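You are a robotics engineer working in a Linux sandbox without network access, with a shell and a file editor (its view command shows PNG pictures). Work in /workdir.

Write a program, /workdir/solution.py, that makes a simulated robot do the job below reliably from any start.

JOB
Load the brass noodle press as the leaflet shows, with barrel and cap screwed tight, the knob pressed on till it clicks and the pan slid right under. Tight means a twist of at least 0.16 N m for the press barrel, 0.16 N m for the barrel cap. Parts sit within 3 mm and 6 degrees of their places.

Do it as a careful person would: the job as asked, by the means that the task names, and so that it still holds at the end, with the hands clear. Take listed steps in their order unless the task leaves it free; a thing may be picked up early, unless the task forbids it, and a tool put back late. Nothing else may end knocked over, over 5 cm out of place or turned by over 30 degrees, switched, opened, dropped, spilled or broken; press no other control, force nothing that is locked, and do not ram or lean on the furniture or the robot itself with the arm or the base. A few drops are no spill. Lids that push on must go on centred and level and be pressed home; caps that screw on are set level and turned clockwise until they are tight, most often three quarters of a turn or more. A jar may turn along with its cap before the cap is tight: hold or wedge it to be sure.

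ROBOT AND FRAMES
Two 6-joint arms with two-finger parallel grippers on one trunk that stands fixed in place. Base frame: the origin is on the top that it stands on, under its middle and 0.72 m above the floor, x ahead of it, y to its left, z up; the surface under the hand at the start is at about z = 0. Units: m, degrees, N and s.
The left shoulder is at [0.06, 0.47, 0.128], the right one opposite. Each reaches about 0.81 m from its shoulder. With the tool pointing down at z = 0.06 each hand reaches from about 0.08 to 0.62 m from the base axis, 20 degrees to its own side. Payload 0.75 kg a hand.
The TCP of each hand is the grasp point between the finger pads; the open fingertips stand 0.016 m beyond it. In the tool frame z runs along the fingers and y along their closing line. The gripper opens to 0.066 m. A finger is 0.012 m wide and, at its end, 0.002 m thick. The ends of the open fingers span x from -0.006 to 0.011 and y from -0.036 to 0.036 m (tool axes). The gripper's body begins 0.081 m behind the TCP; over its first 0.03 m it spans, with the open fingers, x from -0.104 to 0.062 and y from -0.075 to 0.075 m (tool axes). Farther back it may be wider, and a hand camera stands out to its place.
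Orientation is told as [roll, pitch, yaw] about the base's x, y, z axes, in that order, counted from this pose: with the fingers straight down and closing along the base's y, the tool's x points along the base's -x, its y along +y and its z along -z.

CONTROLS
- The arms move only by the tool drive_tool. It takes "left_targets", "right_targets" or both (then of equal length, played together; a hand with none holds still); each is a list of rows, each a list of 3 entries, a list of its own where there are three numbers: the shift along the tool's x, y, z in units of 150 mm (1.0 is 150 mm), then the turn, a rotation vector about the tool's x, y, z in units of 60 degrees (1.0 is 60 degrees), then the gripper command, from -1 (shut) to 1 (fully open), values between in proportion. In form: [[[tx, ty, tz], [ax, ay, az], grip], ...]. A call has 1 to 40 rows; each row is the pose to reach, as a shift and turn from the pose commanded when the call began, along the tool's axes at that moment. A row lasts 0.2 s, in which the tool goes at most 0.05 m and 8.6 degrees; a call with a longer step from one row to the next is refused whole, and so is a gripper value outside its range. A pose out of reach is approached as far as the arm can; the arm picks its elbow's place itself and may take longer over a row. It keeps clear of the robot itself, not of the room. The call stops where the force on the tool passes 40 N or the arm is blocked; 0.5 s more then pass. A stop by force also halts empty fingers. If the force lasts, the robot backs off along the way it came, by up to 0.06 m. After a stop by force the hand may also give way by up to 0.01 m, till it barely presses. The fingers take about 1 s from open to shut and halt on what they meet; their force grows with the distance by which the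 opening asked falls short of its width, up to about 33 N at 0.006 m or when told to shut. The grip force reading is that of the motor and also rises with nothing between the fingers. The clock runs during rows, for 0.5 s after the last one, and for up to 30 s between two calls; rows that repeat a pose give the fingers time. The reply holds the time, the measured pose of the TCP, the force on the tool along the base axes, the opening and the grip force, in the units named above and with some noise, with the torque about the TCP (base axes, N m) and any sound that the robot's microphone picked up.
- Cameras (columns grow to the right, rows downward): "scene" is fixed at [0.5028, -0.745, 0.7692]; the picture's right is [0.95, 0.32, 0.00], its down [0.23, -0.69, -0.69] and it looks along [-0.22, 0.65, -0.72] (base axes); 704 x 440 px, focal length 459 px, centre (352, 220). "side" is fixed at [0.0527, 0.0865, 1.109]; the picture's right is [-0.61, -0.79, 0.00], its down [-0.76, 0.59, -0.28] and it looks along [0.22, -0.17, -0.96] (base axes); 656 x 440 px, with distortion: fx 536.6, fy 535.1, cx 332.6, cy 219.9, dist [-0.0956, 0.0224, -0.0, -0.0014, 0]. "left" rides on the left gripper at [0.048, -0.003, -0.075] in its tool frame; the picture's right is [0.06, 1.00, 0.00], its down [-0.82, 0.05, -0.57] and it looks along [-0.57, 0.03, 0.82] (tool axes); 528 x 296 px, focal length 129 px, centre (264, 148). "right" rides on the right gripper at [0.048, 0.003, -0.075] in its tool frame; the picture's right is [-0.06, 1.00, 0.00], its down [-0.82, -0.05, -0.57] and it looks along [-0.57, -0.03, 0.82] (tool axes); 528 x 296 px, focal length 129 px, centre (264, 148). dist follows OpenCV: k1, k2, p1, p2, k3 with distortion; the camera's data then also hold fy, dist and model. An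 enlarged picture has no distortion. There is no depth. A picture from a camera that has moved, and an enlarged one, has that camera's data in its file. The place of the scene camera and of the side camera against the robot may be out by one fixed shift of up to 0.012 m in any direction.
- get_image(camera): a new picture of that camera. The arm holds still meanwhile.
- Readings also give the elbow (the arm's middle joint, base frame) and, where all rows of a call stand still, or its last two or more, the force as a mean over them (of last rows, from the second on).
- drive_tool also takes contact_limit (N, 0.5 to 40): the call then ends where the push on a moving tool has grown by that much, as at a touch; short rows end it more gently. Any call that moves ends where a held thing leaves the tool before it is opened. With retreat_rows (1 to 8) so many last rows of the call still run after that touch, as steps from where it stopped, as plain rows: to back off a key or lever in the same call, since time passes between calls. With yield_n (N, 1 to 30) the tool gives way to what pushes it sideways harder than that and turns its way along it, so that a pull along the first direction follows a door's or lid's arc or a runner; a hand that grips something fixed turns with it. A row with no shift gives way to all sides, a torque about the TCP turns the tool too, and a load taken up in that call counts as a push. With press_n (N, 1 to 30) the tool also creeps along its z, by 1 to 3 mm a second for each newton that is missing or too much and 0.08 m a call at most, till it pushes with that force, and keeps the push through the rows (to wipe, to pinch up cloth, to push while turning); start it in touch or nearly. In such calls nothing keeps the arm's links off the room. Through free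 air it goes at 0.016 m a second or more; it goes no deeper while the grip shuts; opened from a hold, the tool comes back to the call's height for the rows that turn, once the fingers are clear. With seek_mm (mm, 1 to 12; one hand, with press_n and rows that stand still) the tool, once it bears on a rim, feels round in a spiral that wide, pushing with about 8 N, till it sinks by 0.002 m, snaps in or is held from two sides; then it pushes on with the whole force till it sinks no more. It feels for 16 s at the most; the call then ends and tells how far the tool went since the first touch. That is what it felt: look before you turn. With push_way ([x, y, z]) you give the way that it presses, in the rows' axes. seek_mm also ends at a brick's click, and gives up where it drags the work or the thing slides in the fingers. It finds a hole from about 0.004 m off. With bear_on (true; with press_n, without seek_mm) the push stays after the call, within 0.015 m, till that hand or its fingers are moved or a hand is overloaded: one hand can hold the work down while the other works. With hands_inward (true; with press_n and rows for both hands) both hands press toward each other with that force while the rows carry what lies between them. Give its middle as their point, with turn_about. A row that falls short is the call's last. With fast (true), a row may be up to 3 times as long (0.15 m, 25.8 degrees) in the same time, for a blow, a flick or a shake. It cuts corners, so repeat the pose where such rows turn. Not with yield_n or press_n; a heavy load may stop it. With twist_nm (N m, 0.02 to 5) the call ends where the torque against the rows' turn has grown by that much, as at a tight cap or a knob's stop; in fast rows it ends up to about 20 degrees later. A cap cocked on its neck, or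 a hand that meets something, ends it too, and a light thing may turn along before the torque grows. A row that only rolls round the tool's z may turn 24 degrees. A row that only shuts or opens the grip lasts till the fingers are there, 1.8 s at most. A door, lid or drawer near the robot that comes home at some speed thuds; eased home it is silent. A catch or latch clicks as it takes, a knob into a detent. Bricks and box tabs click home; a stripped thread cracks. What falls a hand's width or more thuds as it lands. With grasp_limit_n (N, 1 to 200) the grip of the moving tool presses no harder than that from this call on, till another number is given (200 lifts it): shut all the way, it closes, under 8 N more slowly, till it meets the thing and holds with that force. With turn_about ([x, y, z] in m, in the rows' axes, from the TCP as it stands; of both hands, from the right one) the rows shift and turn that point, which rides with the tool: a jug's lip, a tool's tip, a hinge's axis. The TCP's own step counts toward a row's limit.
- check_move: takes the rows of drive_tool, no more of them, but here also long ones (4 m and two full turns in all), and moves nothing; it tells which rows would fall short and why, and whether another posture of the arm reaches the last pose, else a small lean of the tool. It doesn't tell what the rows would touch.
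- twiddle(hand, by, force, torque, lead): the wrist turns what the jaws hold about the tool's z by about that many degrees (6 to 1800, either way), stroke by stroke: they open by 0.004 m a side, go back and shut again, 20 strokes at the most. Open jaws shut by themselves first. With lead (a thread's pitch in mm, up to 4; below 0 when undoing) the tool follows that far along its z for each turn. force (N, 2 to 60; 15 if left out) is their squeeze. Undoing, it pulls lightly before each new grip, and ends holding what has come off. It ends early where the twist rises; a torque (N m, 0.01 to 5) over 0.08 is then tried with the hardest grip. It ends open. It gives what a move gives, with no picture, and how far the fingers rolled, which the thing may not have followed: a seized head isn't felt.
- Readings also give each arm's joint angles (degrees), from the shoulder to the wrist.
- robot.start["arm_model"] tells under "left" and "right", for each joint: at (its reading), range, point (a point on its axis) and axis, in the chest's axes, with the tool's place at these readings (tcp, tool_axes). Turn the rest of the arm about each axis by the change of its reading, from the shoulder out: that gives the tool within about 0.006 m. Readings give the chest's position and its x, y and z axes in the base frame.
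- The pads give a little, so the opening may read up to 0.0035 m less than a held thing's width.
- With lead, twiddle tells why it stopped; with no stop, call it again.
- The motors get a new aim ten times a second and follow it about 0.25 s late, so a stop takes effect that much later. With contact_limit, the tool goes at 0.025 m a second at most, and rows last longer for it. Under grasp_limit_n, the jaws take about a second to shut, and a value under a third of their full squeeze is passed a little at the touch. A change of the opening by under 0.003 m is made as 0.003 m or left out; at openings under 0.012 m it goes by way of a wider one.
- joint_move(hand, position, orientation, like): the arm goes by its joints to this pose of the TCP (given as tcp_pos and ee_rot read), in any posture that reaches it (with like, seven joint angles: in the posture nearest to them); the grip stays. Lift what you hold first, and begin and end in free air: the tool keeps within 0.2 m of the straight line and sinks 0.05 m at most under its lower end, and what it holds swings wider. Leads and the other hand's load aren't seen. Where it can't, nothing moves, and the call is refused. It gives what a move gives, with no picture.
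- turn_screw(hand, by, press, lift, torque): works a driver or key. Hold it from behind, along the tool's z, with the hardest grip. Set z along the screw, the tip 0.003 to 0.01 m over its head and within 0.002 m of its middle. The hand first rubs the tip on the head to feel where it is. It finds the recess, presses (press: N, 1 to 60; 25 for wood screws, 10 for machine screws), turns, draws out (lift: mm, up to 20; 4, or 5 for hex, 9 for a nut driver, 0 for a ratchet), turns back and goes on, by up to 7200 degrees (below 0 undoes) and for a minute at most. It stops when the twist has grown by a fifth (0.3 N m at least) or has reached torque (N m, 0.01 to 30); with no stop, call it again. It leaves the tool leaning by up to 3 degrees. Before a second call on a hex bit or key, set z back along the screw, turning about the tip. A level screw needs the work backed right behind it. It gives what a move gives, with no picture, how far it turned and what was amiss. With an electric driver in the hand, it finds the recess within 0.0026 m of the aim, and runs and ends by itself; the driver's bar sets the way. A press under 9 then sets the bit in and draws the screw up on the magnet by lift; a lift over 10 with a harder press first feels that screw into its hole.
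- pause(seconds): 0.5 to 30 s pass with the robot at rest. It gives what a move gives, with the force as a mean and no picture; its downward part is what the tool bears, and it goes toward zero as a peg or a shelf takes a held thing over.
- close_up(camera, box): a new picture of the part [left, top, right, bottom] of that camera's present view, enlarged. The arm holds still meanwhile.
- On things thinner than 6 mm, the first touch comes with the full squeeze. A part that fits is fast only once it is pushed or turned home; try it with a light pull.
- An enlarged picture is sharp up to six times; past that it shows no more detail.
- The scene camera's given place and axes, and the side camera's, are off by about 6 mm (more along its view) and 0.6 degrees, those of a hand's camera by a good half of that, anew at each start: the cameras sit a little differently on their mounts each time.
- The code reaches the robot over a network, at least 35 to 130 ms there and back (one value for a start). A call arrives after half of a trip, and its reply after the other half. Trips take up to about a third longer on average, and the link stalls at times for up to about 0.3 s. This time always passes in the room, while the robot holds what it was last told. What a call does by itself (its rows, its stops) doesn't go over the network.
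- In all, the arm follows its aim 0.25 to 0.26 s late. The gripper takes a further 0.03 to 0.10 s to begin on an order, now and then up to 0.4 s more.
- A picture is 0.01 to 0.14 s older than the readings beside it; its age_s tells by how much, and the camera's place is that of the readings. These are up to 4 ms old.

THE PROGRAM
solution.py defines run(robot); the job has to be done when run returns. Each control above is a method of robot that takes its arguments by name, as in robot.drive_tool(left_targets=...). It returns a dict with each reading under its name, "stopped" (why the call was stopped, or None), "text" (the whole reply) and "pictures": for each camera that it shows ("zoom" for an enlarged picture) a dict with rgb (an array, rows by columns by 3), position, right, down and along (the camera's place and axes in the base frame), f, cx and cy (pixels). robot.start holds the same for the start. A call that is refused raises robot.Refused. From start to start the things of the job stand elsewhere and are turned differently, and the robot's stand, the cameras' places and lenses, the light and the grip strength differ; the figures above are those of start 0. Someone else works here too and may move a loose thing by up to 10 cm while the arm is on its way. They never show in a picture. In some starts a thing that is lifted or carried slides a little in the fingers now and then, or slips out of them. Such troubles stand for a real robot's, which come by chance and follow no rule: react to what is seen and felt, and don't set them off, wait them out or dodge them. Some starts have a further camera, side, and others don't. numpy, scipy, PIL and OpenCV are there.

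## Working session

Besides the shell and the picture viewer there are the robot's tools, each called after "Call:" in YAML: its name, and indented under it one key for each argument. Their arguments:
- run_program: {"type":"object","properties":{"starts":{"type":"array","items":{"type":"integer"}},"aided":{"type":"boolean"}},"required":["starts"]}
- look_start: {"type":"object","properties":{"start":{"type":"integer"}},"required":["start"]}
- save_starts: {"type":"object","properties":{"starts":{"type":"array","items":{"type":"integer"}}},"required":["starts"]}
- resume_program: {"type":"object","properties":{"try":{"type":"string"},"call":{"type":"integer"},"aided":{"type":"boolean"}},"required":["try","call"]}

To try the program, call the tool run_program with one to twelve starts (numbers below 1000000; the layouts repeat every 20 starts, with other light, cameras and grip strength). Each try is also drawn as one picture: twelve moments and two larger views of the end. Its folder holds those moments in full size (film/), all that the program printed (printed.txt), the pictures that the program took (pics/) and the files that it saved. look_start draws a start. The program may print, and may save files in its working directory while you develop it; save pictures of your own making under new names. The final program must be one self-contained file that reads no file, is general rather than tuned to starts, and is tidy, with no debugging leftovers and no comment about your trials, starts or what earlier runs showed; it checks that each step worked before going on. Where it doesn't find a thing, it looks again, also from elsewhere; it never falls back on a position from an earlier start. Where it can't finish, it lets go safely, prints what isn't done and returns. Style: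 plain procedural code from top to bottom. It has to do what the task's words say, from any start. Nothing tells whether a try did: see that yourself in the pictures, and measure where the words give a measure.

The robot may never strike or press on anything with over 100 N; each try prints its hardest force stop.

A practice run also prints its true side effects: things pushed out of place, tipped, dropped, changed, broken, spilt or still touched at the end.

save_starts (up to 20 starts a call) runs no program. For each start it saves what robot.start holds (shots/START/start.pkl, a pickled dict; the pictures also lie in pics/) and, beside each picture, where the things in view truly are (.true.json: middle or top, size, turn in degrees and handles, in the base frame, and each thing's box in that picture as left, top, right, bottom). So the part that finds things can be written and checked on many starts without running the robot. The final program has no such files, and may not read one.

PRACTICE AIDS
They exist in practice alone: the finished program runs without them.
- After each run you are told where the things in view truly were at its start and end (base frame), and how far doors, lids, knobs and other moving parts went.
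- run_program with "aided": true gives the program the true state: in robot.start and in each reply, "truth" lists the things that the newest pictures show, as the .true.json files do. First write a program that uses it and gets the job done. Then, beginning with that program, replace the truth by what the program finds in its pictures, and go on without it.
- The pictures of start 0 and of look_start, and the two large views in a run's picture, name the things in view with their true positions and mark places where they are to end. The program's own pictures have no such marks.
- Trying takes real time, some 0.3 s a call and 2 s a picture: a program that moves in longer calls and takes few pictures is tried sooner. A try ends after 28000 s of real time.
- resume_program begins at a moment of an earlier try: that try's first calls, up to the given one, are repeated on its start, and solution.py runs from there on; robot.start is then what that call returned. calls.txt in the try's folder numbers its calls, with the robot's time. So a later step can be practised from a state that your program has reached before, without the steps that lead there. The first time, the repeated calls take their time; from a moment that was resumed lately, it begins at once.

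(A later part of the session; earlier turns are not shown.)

```bash
cd /workdir && cat src/3_vision.py src/4_arm.py
```

```text
# ---------------------------------------------------------------- pictures

def told_pose(picture):
    """The camera's pose as the picture tells it: x right, y down, z along."""
    pose = shift(*picture["position"])
    left, _, right = np.linalg.svd(np.c_[picture["right"], picture["down"], picture["along"]])
    pose[:3, :3] = left @ right
    return pose


def view_of(picture, pose, cast_of_camera, covers=()):
    """A picture made ready for fitting. Covers are (body, pose) pairs in front of the scene."""
    rgb = cv2.GaussianBlur(picture["rgb"].astype(np.float32), (0, 0), 0.7) * cast_of_camera
    return dict(pose=pose, f=picture["f"], centre=np.array([picture["cx"], picture["cy"]]),
                size=np.array(rgb.shape[1::-1]), rgb=rgb, covers=list(covers), maps={})


def pixels(view, points):
    """Pixels of points given in the camera's frame."""
    return view["centre"] + view["f"] * points[..., :2] / np.maximum(points[..., 2:], 1e-3)


def project(view, points):
    return pixels(view, apply(inv(view["pose"]), points))


def rays(view, spots):
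    return np.concatenate([(spots - view["centre"]) / view["f"], np.ones(spots.shape[:-1] + (1,))], -1)


def at_height(view, spot, height):
    """Where the ray through a pixel comes down to the given height."""
    eye, way = view["pose"][:3, 3], view["pose"][:3, :3] @ rays(view, np.asarray(spot, float))
    return eye + way * (height - eye[Z]) / min(way[Z], -1e-3)


def sample(image, spots):
    spots = (spots - 0.5).astype(np.float32)
    return cv2.remap(image, spots[..., 0], spots[..., 1], cv2.INTER_LINEAR, borderMode=cv2.BORDER_REPLICATE)


def colour_cast(picture):
    """Gains that give the table top its usual beige in this camera."""
    view = view_of(picture, told_pose(picture), np.float32(1))
    grid = np.stack(np.meshgrid(np.linspace(0.05, 0.4, 36), np.linspace(-0.4, 0.4, 81), [0.0]), -1)
    spots = project(view, grid.reshape(-1, 3))
    colours = sample(view["rgb"], spots[np.all((spots > 0) & (spots < view["size"]), 1)][None])[0]
    colours = colours[colours[:, 1] >= np.percentile(colours[:, 1], 60)]
    ratios = np.median(colours / colours[:, 1:2], 0)
    return np.clip(np.array([1.055, 1, 0.825]) / ratios, 0.85, 1.18).astype(np.float32)


def paint_map(view, paint):
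    """For each pixel, from 0 to 1, how much it looks like the given paint."""
    if not view["maps"]:
        logs = np.log(view["rgb"] + 20)
        red, yellow, light = logs[..., 0] - logs[..., 1], logs[..., 1] - logs[..., 2], logs[..., 1]
        table = (ramp(abs(red - 0.05), 0.12, 0.06) * ramp(abs(yellow - 0.2), 0.25, 0.12)
                 * ramp(light, 4.2, 4.7)).astype(np.float32) + 1e-4

        def around(image):
            small = [cv2.GaussianBlur(cv2.resize(layer, None, fx=0.125, fy=0.125, interpolation=cv2.INTER_AREA),
                                      (0, 0), 5) for layer in (image * table, table)]
            return cv2.resize(small[0] / small[1], tuple(map(int, view["size"])))

        warmth = cv2.GaussianBlur(red + yellow, (0, 0), 0.8)
        paler, lighter = around(warmth) - warmth, light - around(light)
        maps = {
            WOOD: ramp(red, 0.15, 0.26) * ramp(red, 0.85, 0.72) * ramp(yellow - 2.8 * red, 0.15, -0.1),
            BRASS: ramp(yellow + 0.5 * np.clip(lighter, -0.5, 0.2), 0.3, 0.6) * ramp(red, 0.09, 0.17)
            * ramp(yellow - 2.4 * red, -0.1, 0.2),
            GREEN: ramp(red, -0.12, -0.28) * ramp(yellow, 0.2, 0.4),
            RED: ramp(red - 0.3 * yellow, 0.4, 0.65),
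            WHITE: ramp(paler + 0.15 * np.clip(lighter, -0.3, 0.2), 0.02, 0.08) * ramp(lighter, -0.6, -0.25),
            STEEL: np.maximum(ramp(paler, 0.02, 0.08), ramp(lighter, -0.15, -0.6)),
            BLACK: ramp(lighter, -0.55, -0.95) * ramp(abs(red - 0.04), 0.22, 0.14),
        }
        view["maps"] = {key: value.astype(np.float32) for key, value in maps.items()}
    return view["maps"][paint]


# ---------------------------------------------------------------- outlines

def cast(body, ways):
    """Depth and face (or -1) that rays from the origin meet first."""
    height = np.sum(body["normals"] * body["faces"][:, 0], 1)
    front = np.flatnonzero(height < 0)
    walls = np.cross(body["faces"][front], np.roll(body["faces"][front], -1, 1)).astype(np.float32)
    inside = np.ones((len(ways), len(front)), bool)
    for k in range(4):
        inside &= ways.astype(np.float32) @ walls[:, k].T <= 1e-12
    ray, face = np.nonzero(inside)
    face = front[face]
    depths = height[face] / np.minimum(np.sum(ways[ray] * body["normals"][face], 1), -1e-9)
    order = np.argsort(-depths)
    depth, met = np.full(len(ways), np.inf), np.full(len(ways), -1)
    depth[ray[order]], met[ray[order]] = depths[order], face[order]
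    return depth, met


def outline(view, body, pose, others=()):
    """Points along the body's visible edges, with their outward normals in the picture."""
    into = inv(view["pose"])
    seen = moved(body, into @ pose)
    facing = np.sum(seen["normals"] * seen["faces"][:, 0], 1) < 0
    first, second = facing[seen["sides"]].T
    use = ((first != second) | (first & second & seen["sharp"])) & (seen["edges"][..., Z].min(1) > 0.012)
    edges, faces = seen["edges"][use], np.where(first, *seen["sides"].T)[use]
    ends = pixels(view, edges)
    lengths = np.minimum(norm(ends[:, 1] - ends[:, 0]), 900)
    step = np.clip(lengths.sum() / 400, 2, 6)
    along = np.arange(step / 2, lengths.sum() - 1e-6, step)
    k = np.searchsorted(np.cumsum(lengths), along)
    points = edges[k, 1] - (edges[k, 1] - edges[k, 0]) * ((np.cumsum(lengths)[k] - along) / lengths[k])[:, None]
    spots = pixels(view, points)
    normals = unit(ends[k, 1] - ends[k, 0]) @ np.array([[0, 1], [-1, 0]])
    inward = pixels(view, points + 1e-4 * unit(seen["faces"][faces[k]].mean(1) - points)) - spots
    normals *= np.where(np.sum(inward * normals, 1) > 0, -1, 1)[:, None]
    within = np.all((spots > 3) & (spots < view["size"] - 3), 1)
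    points, spots, normals = points[within], spots[within], normals[within]
    scene = join(seen, *[moved(other, into @ place) for other, place in [*others, *view["covers"]]])
    depth, met = cast(scene, rays(view, np.concatenate([spots + side * normals for side in (0.05, -1.5, 2.5)])))
    depth, met = depth.reshape(3, -1), met.reshape(3, -1)
    paint = np.where(met < 0, -1, scene["paint"][met])
    clear = ((depth[0] > points[:, Z] - 0.0007) & (depth[2] > points[:, Z] - 0.004)
             & (met[1] >= 0) & (met[1] < len(facing)))
    return dict(points=apply(inv(into @ pose), points[clear]), spots=spots[clear], normals=normals[clear],
                inner=paint[1][clear], border=(paint[1] != paint[2])[clear], share=clear.sum() / max(len(k), 1))


def find_edges(view, line, reach):
    """For each outline point, the offset (pixels) and strength of the likeliest edge near it."""
    step = 0.5 if reach < 12 else 1.0
    side = int(3 / step)
    offsets = step * np.arange(-int(reach / step) - side - 1, int(reach / step) + side + 2)
    spots = line["spots"][:, None] + line["normals"][:, None] * offsets[:, None]
    across = line["normals"][:, None] @ np.array([[0, 1], [-1, 0]])
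    colour = sum(sample(view["rgb"], spots + k * across) for k in (-1.3, 0, 1.3)) / 3
    slope = norm(np.gradient(colour, step, axis=1)) / np.sqrt(colour.mean(2) + 20)
    likeness = np.zeros(slope.shape)
    for paint in np.unique(line["inner"]):
        likeness[line["inner"] == paint] = sample(paint_map(view, paint), spots[line["inner"] == paint])
    total = np.cumsum(likeness, 1)
    i = np.arange(side + 1, len(offsets) - side - 1)
    drop = (total[:, i - 1] - total[:, i - 1 - side] - total[:, i + side] + total[:, i]) / side
    faint = np.isin(line["inner"], (WHITE, STEEL))[:, None]
    worth = np.where(line["border"][:, None], np.clip(1.5 * drop, 0.3 * faint, 1), 0.4 if reach < 5 else 0)
    strength = worth * np.minimum(np.sqrt(slope[:, i]), 2) * ramp(slope[:, i], 0.1, 0.4)
    strength *= (slope[:, i] >= slope[:, i - 1]) & (slope[:, i] > slope[:, i + 1])
    best = np.argmax(strength * np.exp(-0.5 * (offsets[i] / reach) ** 2), 1)
    row, k = np.arange(len(best)), i[best]
    before, peak, after = slope[row, k - 1], slope[row, k], slope[row, k + 1]
    between = np.clip(0.5 * (before - after) / np.minimum(before - 2 * peak + after, -1e-6), -1, 1)
    return offsets[k] + step * between, np.minimum(strength[row, best], 1)


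def fit(views, body, pose, spread, reach, others=(), pivot=None):
    """Moves a body from the given pose until its outline lies on the pictures' edges.

    Spread is how far the pose may be off (three shifts and three turns, in the frame
    of the pivot) and reach how far from its edges the outline may begin. The result's
    score is the share of the outline that found an edge.
    """
    middle = apply(pose, body["faces"].mean((0, 1)))
    pivot = shift(*middle) if pivot is None else pivot
    frame, axes = shift(*pivot[:3, 3]), np.kron(np.eye(2), pivot[:3, :3])
    prior, change = axes @ np.diag(np.asarray(spread, float) ** -2) @ axes.T, np.zeros(6)
    scales = [view["f"] / norm(middle - view["pose"][:3, 3]) for view in views]
    stages = int(max(np.log(reach * max(scales) / 2.5), 0) / np.log(1.5)) + 3
    place, known, agree = pose, prior, np.zeros(0)
    for stage in range(stages):
        marks = []
        for view, scale in zip(views, scales):
            line = outline(view, body, place, others)
            if len(line["spots"]) >= 8:
                width = float(np.clip(reach * scale / 1.5 ** max(stage - 1, 0), 2.5, 60))
                marks.append((view, line, width, *find_edges(view, line, width)))
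        if not marks:
            return dict(pose=pose, score=0.0, share=0.0, count=0, known=prior)
        for _ in range(3):
            known, pull, agree = prior.copy(), -prior @ change, []
            for view, line, width, offset, strength in marks:
                points = apply(place, line["points"])
                near = apply(inv(view["pose"]), points)
                miss = offset + np.sum((line["spots"] - pixels(view, near)) * line["normals"], 1)
                way = np.c_[line["normals"], -np.sum(line["normals"] * near[:, :2], 1) / near[:, Z]]
                way = way * view["f"] / near[:, 2:] @ view["pose"][:3, :3].T
                slopes = np.c_[way, np.cross(points - frame[:3, 3] - change[:3], way)]
                weight = strength / (1 + (miss / (0.3 * width)) ** 2) / (0.6 * width) ** 2
                known += slopes.T @ (slopes * weight[:, None])
                pull += slopes.T @ (weight * miss)
                agree.append((ramp(abs(miss), 2.0, 0.8) * ramp(strength, 0.05, 0.3))[line["border"]])
            change += np.linalg.solve(known, pull)
            place = frame @ from_vector(change) @ inv(frame) @ pose
    agree = np.concatenate(agree)
    return dict(pose=place, score=agree.sum() / (len(agree) + 5), count=len(agree), known=known,
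                share=max(line["share"] for _, line, *_ in marks))


def silhouette(view, body, pose, paint=None):
    """A mask of the pixels that the body, or its faces of one paint, would cover."""
    mask = np.zeros(view["size"][::-1], np.uint8)
    faces = apply(inv(view["pose"]) @ pose, body["faces"].reshape(-1, 3)).reshape(-1, 4, 3)
    use = (faces[..., Z].min(1) > 0.005) & (paint is None or body["paint"] == paint)
    for corners in np.clip(pixels(view, faces[use]) - 0.5, -4000, 4000):
        cv2.fillConvexPoly(mask, np.round(corners * 8).astype(np.int32), 1, shift=3)
    return mask


def open_part(view, others):
    """A mask of the pixels that neither the covers nor the other bodies take up."""
    taken = np.zeros(view["size"][::-1], np.uint8)
    for body, pose in [*view["covers"], *others]:
        taken |= silhouette(view, body, pose)
    return 1 - cv2.dilate(taken, np.ones((3, 3), np.uint8))


def paint_match(view, body, pose, reach, usable):
    """Compares the body's silhouette with the picture's paints, for each shift within reach.

    Returns the matches (1 at best), the pixel to which each takes the body's
    middle, and the share of the silhouette that is in plain view.
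    """
    centre, size = apply(pose, body["faces"].mean((0, 1))), norm(np.ptp(body["faces"], axis=(0, 1)))
    depth = max(apply(inv(view["pose"]), centre)[Z], 0.02)
    spot, zoom = project(view, centre), min(44 * depth / (size * view["f"]), 2)
    margin = int(np.clip(reach * view["f"] * zoom / depth, 1, 50))
    patch = dict(view, f=view["f"] * zoom, centre=(view["centre"] - spot) * zoom + 50, size=np.array([100, 100]))
    grid = np.stack(np.meshgrid(*[np.arange(-margin, 100 + margin) - 49.5] * 2), -1) / zoom + spot
    seen = sample(usable, grid) * np.all((grid > 0) & (grid < view["size"]), -1)
    if not seen.any():
        return np.zeros((1, 1)), spot[None, None], 0.0
    paints = np.unique(body["paint"])
    shapes = [silhouette(patch, body, pose, paint) for paint in paints]
    maps = [sample(paint_map(view, paint), grid) for paint in paints]
    whole = np.max(shapes, 0)
    halo = cv2.dilate(whole, np.ones((7, 7), np.uint8)) - whole
    pairs = [*zip(maps, shapes), (1 - np.max(maps, 0), halo)]
    matches = sum(cv2.matchTemplate(np.float32(seen * (2 * image - 1)), np.float32(shape), cv2.TM_CCORR)
                  for image, shape in pairs) / (sum(shape.sum() for _, shape in pairs) + 1)
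    share = np.sum(seen[margin:-margin, margin:-margin] * whole) / (whole.sum() + 1)
    return matches, grid[50:-49, 50:-49] - 0.5 / zoom, share


def slide(view, body, pose, reach, usable):
    """Shifts a body over the table to its best match with the picture's paints."""
    for step in (reach, reach / 3):
        matches, spots, _ = paint_match(view, body, pose, step, usable)
        best, centre = np.unravel_index(np.argmax(matches), matches.shape), apply(pose, body["faces"].mean((0, 1)))
        if matches[best] > 0:
            pose = shift(*(at_height(view, spots[best], centre[Z]) - centre)) @ pose
    return pose, float(matches[best])


def patches(view, paint, usable, height):
    """Place and width of each patch of a paint, were it at the given height."""
    mask = cv2.morphologyEx(np.uint8(paint_map(view, paint) * usable > 0.5), cv2.MORPH_OPEN, np.ones((3, 3), np.uint8))
    _, _, stats, centres = cv2.connectedComponentsWithStats(mask)
    found = []
    for area, centre in zip(stats[1:, cv2.CC_STAT_AREA], centres[1:] + 0.5):
        place = at_height(view, centre, height)
        if -0.06 < place[X] < 0.75 and abs(place[Y]) < 0.65:
            depth = apply(inv(view["pose"]), place)[Z]
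            found.append((place, np.sqrt(area / norm(rays(view, centre))) * depth / view["f"]))
    return found


# ---------------------------------------------------------------- arms

SIDE = {"left": 1, "right": -1}
UPPER_ARM, FOREARM, HAND_LENGTH, ELBOW_KINK = 0.30594, 0.3, 0.1998, np.arctan2(0.06, 0.3)
LOWEST = np.array([-150, -90, 17, -150, 14, -170]) * DEG
HIGHEST = np.array([150, 62, 160, 150, 122, 170]) * DEG
FRICTION = np.array([0.16, 0.8, 0.5, 0.12, 0.24, 0.13]) * DEG
STIFFNESS = np.array([43, 265, 227, 10, 37, 10.4])
OPEN = 0.066
PAD = np.array([0.0027, 0, 0.009])


class Setback(Exception):
    """A step did not go as planned."""


def links(arm, joints):
    """The frames of forearm (at the elbow) and tool."""
    swing, shoulder, elbow, twist, bend, roll = np.moveaxis(joints, -1, 0)
    forearm = (shift(*arm["shoulder"]) @ turn(Z, swing) @ turn(Y, shoulder + ELBOW_KINK)
               @ shift(0, 0, UPPER_ARM) @ turn(Y, elbow - ELBOW_KINK))
    return forearm, (forearm @ shift(0, 0, FOREARM) @ turn(Z, twist) @ turn(Y, bend)
                     @ turn(Z, roll) @ shift(0, 0, HAND_LENGTH))


def tool_at(arm, joints):
    return links(arm, joints)[1]


def joints_for(arm, tool):
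    """The joint angles that give a tool pose; beyond reach, those of the stretched arm."""
    wrist = tool[..., :3, 3] - tool[..., :3, Z] * HAND_LENGTH - arm["shoulder"]
    swing = np.arctan2(wrist[..., Y], wrist[..., X])
    elbow = np.arccos(np.clip((norm(wrist) ** 2 - UPPER_ARM ** 2 - FOREARM ** 2) / (2 * UPPER_ARM * FOREARM), -1, 1))
    shoulder = (np.arctan2(norm(wrist[..., :2]), wrist[..., Z])
                - np.arctan2(FOREARM * np.sin(elbow), UPPER_ARM + FOREARM * np.cos(elbow)))
    rest = turn(Y, -shoulder - elbow) @ turn(Z, -swing) @ tool
    return np.stack([swing, shoulder - ELBOW_KINK, elbow + ELBOW_KINK, np.arctan2(rest[..., 1, 2], rest[..., 0, 2]),
                     lean_of(rest), np.arctan2(rest[..., 2, 1], -rest[..., 2, 0])], -1)


def slack(arm, joints):
    """How far the joints stay from the ends of their useful ranges; below 0 is out of reach."""
    read = joints - arm["offsets"]
    margin = np.minimum(read - LOWEST, HIGHEST - read)
    margin[..., 2] = np.minimum(margin[..., 2], joints[..., 2] - LOWEST[2])
    return margin.min(-1)


def read_pose(reply, hand):
    angles = Rotation.from_euler("xyz", reply[hand + "_ee_rot"], degrees=True)
    return from_vector(np.r_[reply[hand + "_tcp_pos"], angles.as_rotvec()]) @ DOWN


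def new_arm(robot, hand):
    start = robot.start
    shoulder = np.add(start["arm_model"][hand]["point"][1], start["chest position"])
    picture = start["pictures"][hand]
    arm = dict(robot=robot, hand=hand, shoulder=shoulder, offsets=np.zeros(6), mount=np.eye(4),
               camera=inv(read_pose(start, hand)) @ told_pose(picture), cast=colour_cast(picture),
               sightings=[], tips=None, way=np.zeros(6), drift=np.zeros(6), asked=OPEN, held=None, gripped=0.0,
               command=None)
    take_readings(arm, start)
    return arm


def take_readings(arm, reply):
    arm["read"] = joints_for(arm, read_pose(reply, arm["hand"]))
    arm["opening"] = reply[arm["hand"] + "_grip_width"]


def true_joints(arm):
    return arm["read"] + arm["offsets"]


def true_tool(arm):
    return tool_at(arm, true_joints(arm))


def lead(arm, joints, way):
    """How far the command must lie beyond the joints, against gravity and friction."""
    forearm = -0.46 * DEG * np.sin(joints[1] + joints[2])
    sag = np.array([0, forearm - 1.25 * DEG * np.sin(joints[1] + ELBOW_KINK), forearm, 0, 0, 0])
    return sag + arm["drift"] + FRICTION * way


def guess_command(arm):
    """After a call that set the command by itself, takes it to be what holds the arm here."""
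    arm["way"] = np.zeros(6)
    arm["command"] = arm["read"] + lead(arm, arm["read"], arm["way"])


def reset_command(arm):
    """In free air, gives the arm a known command at the place where it is."""
    arm["drift"] = np.zeros(6)
    guess_command(arm)
    pose = tool_at(arm, arm["command"])
    angles = Rotation.from_matrix((pose @ DOWN)[:3, :3]).as_euler("xyz", degrees=True)
    take_readings(arm, arm["robot"].joint_move(hand=arm["hand"], position=pose[:3, 3].tolist(),
                                               orientation=angles.tolist()))


def drive(arm, commands, **options):
    """Plays commanded joint angles, one row each, and returns the last reply."""
    for first in range(0, len(commands), 40):
        rows, part = [], commands[first:first + 40]
        for pose in inv(tool_at(arm, arm["command"])) @ tool_at(arm, np.array(part)):
            vector = to_vector(pose)
            rows.append([(vector[:3] / 0.15).tolist(), (vector[3:] / (60 * DEG)).tolist(),
                         float(2 * arm["asked"] / OPEN - 1)])
        reply = arm["robot"].drive_tool(**{arm["hand"] + "_targets": rows}, **options)
        take_readings(arm, reply)
        arm["command"] = part[-1]
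        if reply["stopped"]:
            guess_command(arm)
            break
    if arm["held"] and arm["opening"] < 0.6 * arm["gripped"]:
        name, arm["held"] = arm["held"][0], None
        raise Setback(f"the {name} slipped out of the fingers")
    return reply


def steps_between(arm, first, last, stride):
    """Joint angles from first (left out) to last, with the tool moving by stride at most."""
    count = 1
    while True:
        path = first + np.linspace(0, 1, count + 1)[:, None] * (last - first)
        poses = tool_at(arm, path)
        moves = np.array([to_vector(step) for step in inv(poses[:-1]) @ poses[1:]])
        excess = max(norm(moves[:, :3]).max() / stride, norm(moves[:, 3:]).max() / (7.5 * DEG))
        if excess <= 1:
            return list(path[1:])
        count = max(count + 1, int(count * excess))


def follow(arm, path, stride=0.04, free=True, **options):
    """Moves through true joint angles. In free air it also learns how the joints trail."""
    commands, before, begin = [arm["command"]], arm["read"], arm["read"]
    for joints in np.array(path) - arm["offsets"]:
        moving = abs(joints - before) > 0.02 * DEG
        arm["way"] = np.where(moving, np.sign(joints - before), 0.5 * arm["way"])
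        command = joints + lead(arm, joints, arm["way"])
        taut = before + lead(arm, before, arm["way"])
        if norm(joints - before) > 3 * DEG and norm(taut - commands[-1]) > 0.7 * DEG:
            commands += steps_between(arm, commands[-1], taut, 0.04)
        commands += steps_between(arm, commands[-1], command, stride if len(commands) > 1 else max(stride, 0.025))
        before = joints
    reply = drive(arm, commands[1:], **options)
    if reply["stopped"] and free:
        raise Setback(f"the {arm['hand']} arm was stopped: {reply['stopped']}")
    if free:
        short = np.where(moving, joints - arm["read"], 0)
        arm["drift"] = np.clip(arm["drift"] + 0.4 * short, -0.8 * DEG, 0.8 * DEG)
    return reply


def straight(arm, goal, begin=None):
    """True joint angles along the straight line from the tool's pose to the goal."""
    begin = true_tool(arm) if begin is None else begin
    vector = to_vector(inv(begin) @ goal)
    count = int(max(norm(vector[:3]) / 0.015, norm(vector[3:]) / (5 * DEG))) + 1
    return joints_for(arm, np.array([begin @ from_vector(vector * (k + 1) / count) for k in range(count)]))


def go_straight(arm, goal, stride=0.025, **options):
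    return follow(arm, straight(arm, goal), stride, **options)


def steer(arm, move, point):
    """Shifts the command for a point of the tool. The wrist, which sticks least, makes the level part."""
    joints, tool = true_joints(arm), true_tool(arm)
    wrist = apply(tool, [0, 0, -HAND_LENGTH])
    lever = apply(tool, point) - wrist
    swing = np.array([-move[Y], move[X], 0]) / lever[Z]
    swung = shift(*wrist) @ from_vector(np.r_[0, 0, move[Z] - np.cross(swing, lever)[Z], swing]) @ shift(*-wrist) @ tool
    return drive(arm, [arm["command"] + joints_for(arm, swung) - joints])


def creep(arm, goal, point, gate=0.0, step=0.002, give=0.006):
    """Lowers a point of the tool in short steps to where the goal has it. Returns the height left.

    The point is kept on the goal's vertical, the more strictly the nearer it comes to the
    gate's height over the goal. The descent ends where the tool falls behind by give.
    """
    target, behind, waits = apply(goal, point), 0.0, 0
    while True:
        off = apply(true_tool(arm), point) - target
        if off[Z] < 0.0007 or behind > give:
            return off[Z]
        astray = norm(off[:2]) > 0.0008 + 0.3 * abs(off[Z] - gate) and off[Z] > gate - 0.002 and waits < 4
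        waits = waits + 1 if astray else 0
        down = 0.0 if astray else min(max(step, 0.3 * abs(off[Z] - gate)), 3 * step, max(off[Z], 0.0012))
        gain = 0.4 + 0.5 * ramp(norm(off[:2]), 0.0007, 0.002) if off[Z] > gate - 0.002 else 0.3
        if steer(arm, np.r_[-gain * off[:2], -down], point)["stopped"]:
            raise Setback(f"the {arm['hand']} hand ran into something")
        behind = max(behind + down - (off[Z] + target[Z] - apply(true_tool(arm), point)[Z]), -0.002)


def close_in(arm, goal):
    """Goes to a pose in free air and makes up for what the joints fall short."""
    go_straight(arm, goal, 0.012)
    for _ in range(4):
        if norm(true_tool(arm)[:3, 3] - goal[:3, 3]) > 0.0015:
            drive(arm, [arm["command"] + 0.7 * (joints_for(arm, goal) - true_joints(arm))])


def push(arm, joints, force, stride=0.02):
    """Sets the command so far beyond true joint angles that the pads, if held there, push with a force."""
    pads = apply(tool_at(arm, joints + 1e-4 * np.eye(7, 6)), [PAD])[:, 0]
    command = joints - arm["offsets"] + lead(arm, joints, 0) + (pads[:6] - pads[6]) / 1e-4 @ force / STIFFNESS
    arm["way"] = np.zeros(6)
    return drive(arm, steps_between(arm, arm["command"], command, stride) + [command])


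def roll(arm, angle):
    """Turns the last joint alone. Returns the twist that it then bears."""
    count = int(abs(angle) / (20 * DEG)) + 1
    reply = drive(arm, [arm["command"] + np.eye(6)[5] * angle * (k + 1) / count for k in range(count)])
    if reply["stopped"]:
        raise Setback(f"the {arm['hand']} wrist was stopped: {reply['stopped']}")
    return 0.5 * (reply[arm["hand"] + "_moment"][Z] + STIFFNESS[5] * (arm["command"] - arm["read"])[5])


def set_grip(arm, opening, force=200):
    """Opens or shuts the fingers with the arm at rest."""
    arm["asked"] = float(np.clip(opening, 0, OPEN))
    return drive(arm, [arm["command"]] * 2, grasp_limit_n=force)
```

```bash
cd /workdir && cat src/5_room.py src/6_look.py
```

```text
# ---------------------------------------------------------------- keeping clear

def rod(radius, low, high):
    return (-radius, radius, -radius, radius, low, high, radius)


# Hulls are boxes (x from, to, y from, to, z from, to) with upright edges rounded by a radius.
HULLS = {
    "stand": [(-42, 42, -70, 70, 74, 90, 0), (-85, 62, -78, 78, 0, 14, 0), (-40, 40, 46, 64, 0, 90, 0),
              (-40, 40, -64, -46, 0, 90, 0), (-15, 15, -105, 105, 0, 9, 0), rod(23.5, 90, 97)],
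    "die cup": [rod(19, 0, 17)],
    "dough": [rod(15, 0, 45)],
    "barrel": [rod(28, 0, 14.4), rod(23, 0, 80)],
    "piston": [rod(19, 0, 11), rod(5, 0, 88)],
    "cap": [rod(28, 0, 16.4)],
    "knob": [rod(14, 0, 15), rod(21, 15, 31)],
    "pan": [(-50, 50, -43, 43, 0, 40, 9), (-99, -50, -6, 6, 18, 38, 0)],
    "leaflet": [(0, 120, -210, 210, 0, 306, 0)],
    "saucer": [rod(43, 0, 6)],
    "colander": [rod(85, 0, 45), rod(105, 0, 80), rod(122, 80, 125), rod(150, 115, 127)],
    "pole": [rod(22, 0, 900)],
    "pole foot": [rod(47, 0, 45), rod(33, 0, 85)],
    "arm base": [rod(105, 0, 25), rod(70, 0, 170)],
    "forearm": [rod(45, -60, 340)],
    "hand": [(-9, 16, -40, 40, -25, 16, 0), (-20, 29, -48, 48, -81, -25, 0), (-31, 64, -76, 76, -120, -68, 20),
             (-120, 0, -38, 38, -162, -88, 0), rod(42, -240, -110)],
}
POLE = shift(0, 0, 0.04) @ turn(Y, -15 * DEG)


def hand_balls(opening):
    """Balls (x, y, z, radius) that fill the gripper, in the tool frame."""
    balls = [(x, y, -90, 19) for x in (-12, 12) for y in range(-57, 58, 19)]
    balls += [(47, y, z, 17) for y in (-9, 9) for z in (-82, -103)]
    balls += [(x, y, z, 24) for x in (-45, -70, -96) for y in (-14, 14) for z in (-112, -138)]
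    balls += [(0, 0, z, 42) for z in (-130, -165, -200)]
    for z in np.linspace(14.3, -70, 13):
        low, high, thick = (np.interp(z, FINGER[:, 0], column) for column in FINGER.T[1:])
        balls += [(x, side * (opening / MM / 2 + y), z, 1) for x in np.linspace(low + 1, high - 1, 3)
                  for y in (1, thick - 1) for side in (1, -1)]
    return np.array(balls) * MM


def skin(name, spacing):
    """Points spread over a thing's edges."""
    edges = SHAPES[name]["edges"]
    points = (edges[:, 0] + np.linspace(0, 1, 25)[:, None, None] * (edges[:, 1] - edges[:, 0])).reshape(-1, 3)
    return points[np.unique(np.round(points / spacing), axis=0, return_index=True)[1]]


def distance_to(points, name, pose):
    """The distance of points from a thing's hull, below 0 inside it."""
    local, nearest = apply(inv(pose), points) / MM, np.inf
    for *spans, radius in HULLS[name]:
        low, high = np.reshape(spans, (3, 2)).T
        beyond = abs(local - (low + high) / 2) - (high - low) / 2 + [radius, radius, 0]
        across = norm(np.maximum(beyond[..., :2], 0)) + np.minimum(beyond[..., :2].max(-1), 0) - radius
        both = np.stack([across, beyond[..., Z]], -1)
        nearest = np.minimum(nearest, norm(np.maximum(both, 0)) + np.minimum(both.max(-1), 0))
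    return nearest * MM


def obstacles(world, skip=()):
    fixed = [("pole", POLE), ("pole foot", np.eye(4))]
    fixed += [("arm base", shift(*arm["shoulder"][:2], 0)) for arm in world["arms"].values()]
    return fixed + [(name, pose) for name, pose in world["things"].items() if name not in skip]


def other_arm(world, arm):
    return next(other for other in world["arms"].values() if other is not arm)


def clearance(world, arm, joints, balls, skip=()):
    """For each set of true joint angles, the least gap between arm and room."""
    forearm, tool = links(arm, np.atleast_2d(joints))
    points = np.concatenate([apply(tool, balls[:, :3]), apply(forearm, np.outer([0.1, 0.17, 0.24], [0, 0, 1]))], 1)
    radii = np.r_[balls[:, 3], [0.04] * 3]
    gaps = points[..., Z] + 0.006 * (radii < 0.002)
    other = other_arm(world, arm)
    for name, pose in [*obstacles(world, skip), *zip(("forearm", "hand"), links(other, true_joints(other)))]:
        near = norm(points - pose[:3, 3]).min(1) < norm(np.abs(HULLS[name]).max(0)[:6].reshape(3, 2).max(1)) * MM + 0.1
        gaps[near] = np.minimum(gaps[near], distance_to(points[near], name, pose))
    return np.minimum((gaps - radii).min(1), 0.05)


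def arm_balls(arm):
    """The balls of the hand, and points on what it holds as balls of no size."""
    points = apply(arm["held"][1], skin(arm["held"][0], 0.012)) if arm["held"] else np.zeros((0, 3))
    return np.concatenate([hand_balls(arm["opening"]), np.pad(points, [(0, 0), (0, 1)])])


def travel(world, arm, goal):
    """Moves the tool to a pose through free air, by the shortest of a set of arched routes."""
    first, last = true_joints(arm), joints_for(arm, goal)
    if slack(arm, last) < -2 * DEG:
        raise Setback(f"the {arm['hand']} arm cannot reach the place")
    balls = arm_balls(arm)
    ends = clearance(world, arm, np.array([first, last]), balls)

    def arched(share, rise, back):
        joints = first + share * (last - first)
        outward = np.array([np.cos(joints[0]), np.sin(joints[0])])
        return joints_for(arm, shift(*-back * outward, rise) @ tool_at(arm, joints))

    arches = [(rise, back) for rise in (0.04, 0.09, 0.15, 0.22) for back in (0, 0.07, 0.15)]
    routes = [[]] + [[arched(share, *arch)] for share in (0.05, 0.5, 0.95) for arch in arches]
    routes += [[arched(0.02, *one), arched(0.98, *other)] for one in arches for other in arches]
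    routes = [np.array([first, *route, last]) for route in routes]
    routes = [route for route in routes if np.all(slack(arm, route[1:-1]) > 0)]
    for route in sorted(routes, key=lambda route: norm(np.diff(route[:, :5], axis=0)).sum()):
        path = np.array([step for pair in zip(route, route[1:]) for step in steps_between(arm, *pair, 0.02)])
        spots = tool_at(arm, path)[:, :3, 3]
        needed = np.minimum(*[gap - 0.002 + 0.1 * norm(spots - tool_at(arm, end)[:3, 3])
                              for gap, end in zip(ends, (first, last))])
        if np.all(clearance(world, arm, path, balls) > np.minimum(needed, 0.025)):
            return follow(arm, route[1:], 0.045 if arm["held"] is None else 0.035)
    raise Setback(f"the {arm['hand']} arm has no free way")


def park(world, arm):
    goal = hand_pose(0.24, 0.48 * SIDE[arm["hand"]], 0.3)
    if norm(true_tool(arm)[:3, 3] - goal[:3, 3]) > 0.05:
        travel(world, arm, goal)


# ---------------------------------------------------------------- looking

RING = np.array([0, 0, 0.097])


def corners(name, pose, margin=0.0):
    """The corners of a box round a thing."""
    points = SHAPES[name]["faces"].reshape(-1, 3)
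    spans = zip(points.min(0) - margin, points.max(0) + margin)
    return apply(pose, np.stack(np.meshgrid(*spans), -1).reshape(-1, 3))


def bodies(world, skip=()):
    """Shapes and poses of all things, the held ones too."""
    held = {arm["held"][0]: true_tool(arm) @ arm["held"][1] for arm in world["arms"].values() if arm["held"]}
    return [(SHAPES[name], pose) for name, pose in {**world["things"], **held}.items() if name not in skip]


def post(radius, low, high):
    return lathe([(0, low), (radius, low), (radius, high), (0, high)], ROBOT, 10)


def robot_covers(world, looking=None):
    """Rough bodies of the robot, but for the arm whose camera is looking."""
    covers = [(post(48, 0, 45), np.eye(4)), (post(24, 0, 620), POLE),
              (block((-150, -90), (-70, 70), (660, 750), ROBOT), np.eye(4))]
    for arm in world["arms"].values():
        joints = true_joints(arm)
        forearm, tool = links(arm, joints)
        upper_arm = shift(*arm["shoulder"]) @ turn(Z, joints[0]) @ turn(Y, joints[1])
        covers += [(post(*size), shift(*arm["shoulder"][:2], 0)) for size in [(112, 0, 22), (72, 0, 160)]]
        if arm is not looking:
            covers += [(post(42, 0, 320), upper_arm), (post(52, -70, 110), forearm), (post(32, 110, 320), forearm),
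                       (post(58, -210, -65), tool), (block((-115, 0), (-30, 30), (-155, -90), ROBOT), tool),
                       (fingers(arm["opening"]), tool)]
    return covers


def enlarge(robot, camera, pose, points):
    """A new picture of the part of the camera's view that holds the points, or of all of it."""
    lens = view_of(robot.start["pictures"][camera], pose, np.float32(1))
    low, high = np.zeros(2), lens["size"]
    if points is not None:
        spots = np.clip(project(lens, points), low, high)
        size = lens["size"] * np.clip(np.max((np.ptp(spots, axis=0) + 8) / lens["size"]), 1 / 6, 1)
        low = np.clip((spots.min(0) + spots.max(0) - size) / 2, 0, lens["size"] - size)
        high = low + size
    return robot.close_up(camera=camera, box=[float(value) for value in (*low, *high)])["pictures"]["zoom"]


def look(world, arm, points=None):
    """A view from the hand's camera, enlarged round the points."""
    camera = arm["camera"] @ arm["mount"]
    picture = enlarge(arm["robot"], arm["hand"], true_tool(arm) @ camera, points)
    read = joints_for(arm, told_pose(picture) @ inv(arm["camera"]))
    tool = tool_at(arm, read + arm["offsets"])
    covers = robot_covers(world, arm) + [(fingers(arm["opening"]), tool)]
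    return dict(view_of(picture, tool @ camera, arm["cast"], covers), read=read, tool=tool)


def look_fixed(world, camera, points=None):
    """A view from a fixed camera, enlarged round the points."""
    pose, cast_of_camera = world["cameras"][camera]
    return view_of(enlarge(world["robot"], camera, pose, points), pose, cast_of_camera, robot_covers(world))


def viewpoint(world, arm, target, distance, heading=0.0, tilt=20 * DEG):
    """A free tool pose from which the camera has the target clear of the fingers.

    Heading (counted from the arm's own direction) and tilt are kept as nearly as can be.
    """
    bearing = np.arctan2(*(target - arm["shoulder"])[[Y, X]])
    headings, tilts = np.mgrid[-120:121:15, 0:71:7].reshape(2, -1) * DEG
    sight = arm["camera"][:3, 3] + distance * np.array([-np.sin(10 * DEG), 0, np.cos(10 * DEG)])
    poses = shift(*target) @ hand_pose(0, 0, 0, bearing + headings, tilts) @ shift(*-sight)
    joints = joints_for(arm, poses)
    good = (slack(arm, joints) > 3 * DEG) & (clearance(world, arm, joints, arm_balls(arm)) > 0.03)
    if not good.any():
        raise Setback(f"the {arm['hand']} arm has no place to look from")
    return poses[good][np.argmin(np.hypot(headings - heading, 2 * (tilts - tilt))[good])]


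def calibrate(world):
    """Finds the stand's place, the joints' offsets and the cameras' mounts that best explain all sightings."""
    arms, stand = list(world["arms"].values()), world["things"]["stand"]
    scales = np.r_[[1.2 * DEG] * 3, [3 * DEG] * 3, [3 * MM] * 3, [0.35 * DEG] * 3]

    def placed(values):
        return shift(*values[:2], 0) @ stand @ turn(Z, values[2])

    def misses(values):
        rows = [values[:3] / [0.03, 0.03, 0.2]]
        for arm, own in zip(arms, values[3:].reshape(-1, 12)):
            camera = arm["camera"] @ from_vector(own[6:])
            rows.append(own / scales)
            if arm["tips"] is not None:
                rows.append((apply(inv(camera), PAD) - arm["tips"]) / (0.5 * MM))
            if arm["sightings"]:
                read, seen, weight = map(np.array, zip(*arm["sightings"]))
                errors = inv(placed(values) @ shift(*RING)) @ tool_at(arm, read + own[:6]) @ camera @ seen
                errors = np.c_[errors[:, :3, 3], Rotation.from_matrix(errors[:, :3, :3]).as_rotvec()]
                errors = np.einsum("nij,nj->ni", weight, errors)
                rows.append((errors / (1 + norm(errors)[:, None] ** 2 / 25) ** 0.25).ravel())
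        return np.concatenate(rows)

    begin = np.concatenate([np.zeros(3)] + [np.r_[arm["offsets"], to_vector(arm["mount"])] for arm in arms])
    values = least_squares(misses, begin, x_scale=0.01, max_nfev=12).x
    for arm, own in zip(arms, values[3:].reshape(-1, 12)):
        arm["offsets"], arm["mount"] = own[:6], from_vector(own[6:])
    change = placed(values) @ inv(stand)
    world["things"] = {name: change @ pose for name, pose in world["things"].items()}
    world["cameras"] = {name: (change @ pose, gains) for name, (pose, gains) in world["cameras"].items()}


def fit_stand(world, view, rough=False):
    """Fits the stand to a view, whose camera may be centimetres off if rough."""
    stand, others = world["things"]["stand"], bodies(world, ["stand"])
    if rough:
        stand = slide(view, SHAPES["stand"], stand, 0.08, open_part(view, others))[0]
    spread = np.array([0.01, 0.01, 0.01, 0.03, 0.03, 0.03]) * (3 if rough else 0.5)
    return fit([view], SHAPES["stand"], stand, spread, 0.02 if rough else 0.004, others, stand @ shift(*RING))


def sight_stand(world, arm, rough=False):
    """Looks at the stand and learns from it where the hand is. Tells whether it saw the stand."""
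    view = look(world, arm, corners("stand", world["things"]["stand"], 0.04 if rough else 0.003))
    found = fit_stand(world, view, rough)
    if found["score"] < 0.5 or found["count"] < 60:
        return False
    doubt = np.linalg.inv(found["known"]) + np.diag([0.25 * MM] * 3 + [0.1 * DEG] * 3) ** 2
    weight = np.linalg.cholesky(np.linalg.inv(doubt)).T
    arm["sightings"].append((view["read"], inv(view["pose"]) @ found["pose"] @ shift(*RING), weight))
    calibrate(world)
    return True


def sight_fingers(world, arm):
    """Measures where the camera has the open fingers' pads."""
    tips = fingers(arm["opening"], FINGER[-2:], BLACK)
    view = look(world, arm, apply(true_tool(arm), [(0.012, y, -0.005) for y in (-0.046, 0.046)]))
    view["covers"] = [(fingers(arm["opening"], FINGER[:-1], BLACK), view["tool"])]
    found = fit([view], tips, view["tool"], [0.004] * 3 + [0.003] * 3, 0.004, pivot=view["tool"] @ shift(*PAD))
    if found["score"] > 0.35:
        arm["tips"] = apply(inv(view["pose"]) @ found["pose"], PAD)


def find_stand(view):
    """The best fit of the stand to a view's patches of wood."""
    usable, best = open_part(view, []), dict(score=0.0)
    for place, width in patches(view, WOOD, usable, 0.06):
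        for heading in (0, 20 * DEG, -20 * DEG) if width > 0.05 else ():
            pose, match = slide(view, SHAPES["stand"], shift(*place[:2], 0) @ turn(Z, heading), 0.1, usable)
            found = fit([view], SHAPES["stand"], pose, [0.03, 0.03, 0.02, 0.03, 0.03, 0.2], 0.02)
            if match > 0.3 and found["score"] > best["score"]:
                best = found
    return best


def register_camera(world, camera):
    """Corrects a fixed camera's pose by where it sees the stand."""
    stand, (pose, cast_of_camera) = world["things"]["stand"], world["cameras"][camera]
    found = fit([look_fixed(world, camera, corners("stand", stand, 0.02))], SHAPES["stand"], stand,
                [0.015] * 3 + [0.01] * 3, 0.02, bodies(world, ["stand"]))
    if found["score"] > 0.45:
        world["cameras"][camera] = stand @ inv(found["pose"]) @ pose, cast_of_camera


def get_bearings(world):
    """Finds the stand, and by it the true places of both hands and of all cameras."""
    arms = list(world["arms"].values())
    for arm in arms:
        reset_command(arm)
        park(world, arm)
    found = max((find_stand(look_fixed(world, camera)) for camera in world["cameras"]), key=lambda f: f["score"])
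    for arm, x in [(arm, x) for x in (0.3, 0.18, 0.42) for arm in arms]:
        if found["score"] < 0.55:
            travel(world, arm, viewpoint(world, arm, np.array([x, 0, 0.05]), 0.4))
            found = find_stand(look(world, arm))
            park(world, arm)
    if found["score"] < 0.55:
        raise Setback("the stand is nowhere to be seen")
    world["things"]["stand"] = shift(*found["pose"][:2, 3], 0) @ turn(Z, heading_of(found["pose"]))
    for arm in arms:
        sight_fingers(world, arm)
        for distance, heading, tilt in [(0.36, 0, 25), (0.3, 60, 14), (0.25, 0, 0), (0.27, -50, 28), (0.22, 0, 42),
                                        (0.32, 30, 35), (0.32, -30, 7), (0.3, 0, 21)]:
            if len(arm["sightings"]) < 5:
                target = apply(world["things"]["stand"], [0, 0, 0.06])
                travel(world, arm, viewpoint(world, arm, target, distance, heading * DEG, tilt * DEG))
                sight_stand(world, arm, rough=len(arm["sightings"]) < 3)
        if len(arm["sightings"]) < 3:
            raise Setback(f"the {arm['hand']} camera does not make out the stand")
        park(world, arm)
    for camera in world["cameras"]:
        register_camera(world, camera)


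def new_world(robot):
    cameras = {name: (told_pose(picture), colour_cast(picture))
               for name, picture in robot.start["pictures"].items() if name not in SIDE}
    return dict(robot=robot, arms={hand: new_arm(robot, hand) for hand in SIDE}, cameras=cameras, things={},
                fitted=[])
```

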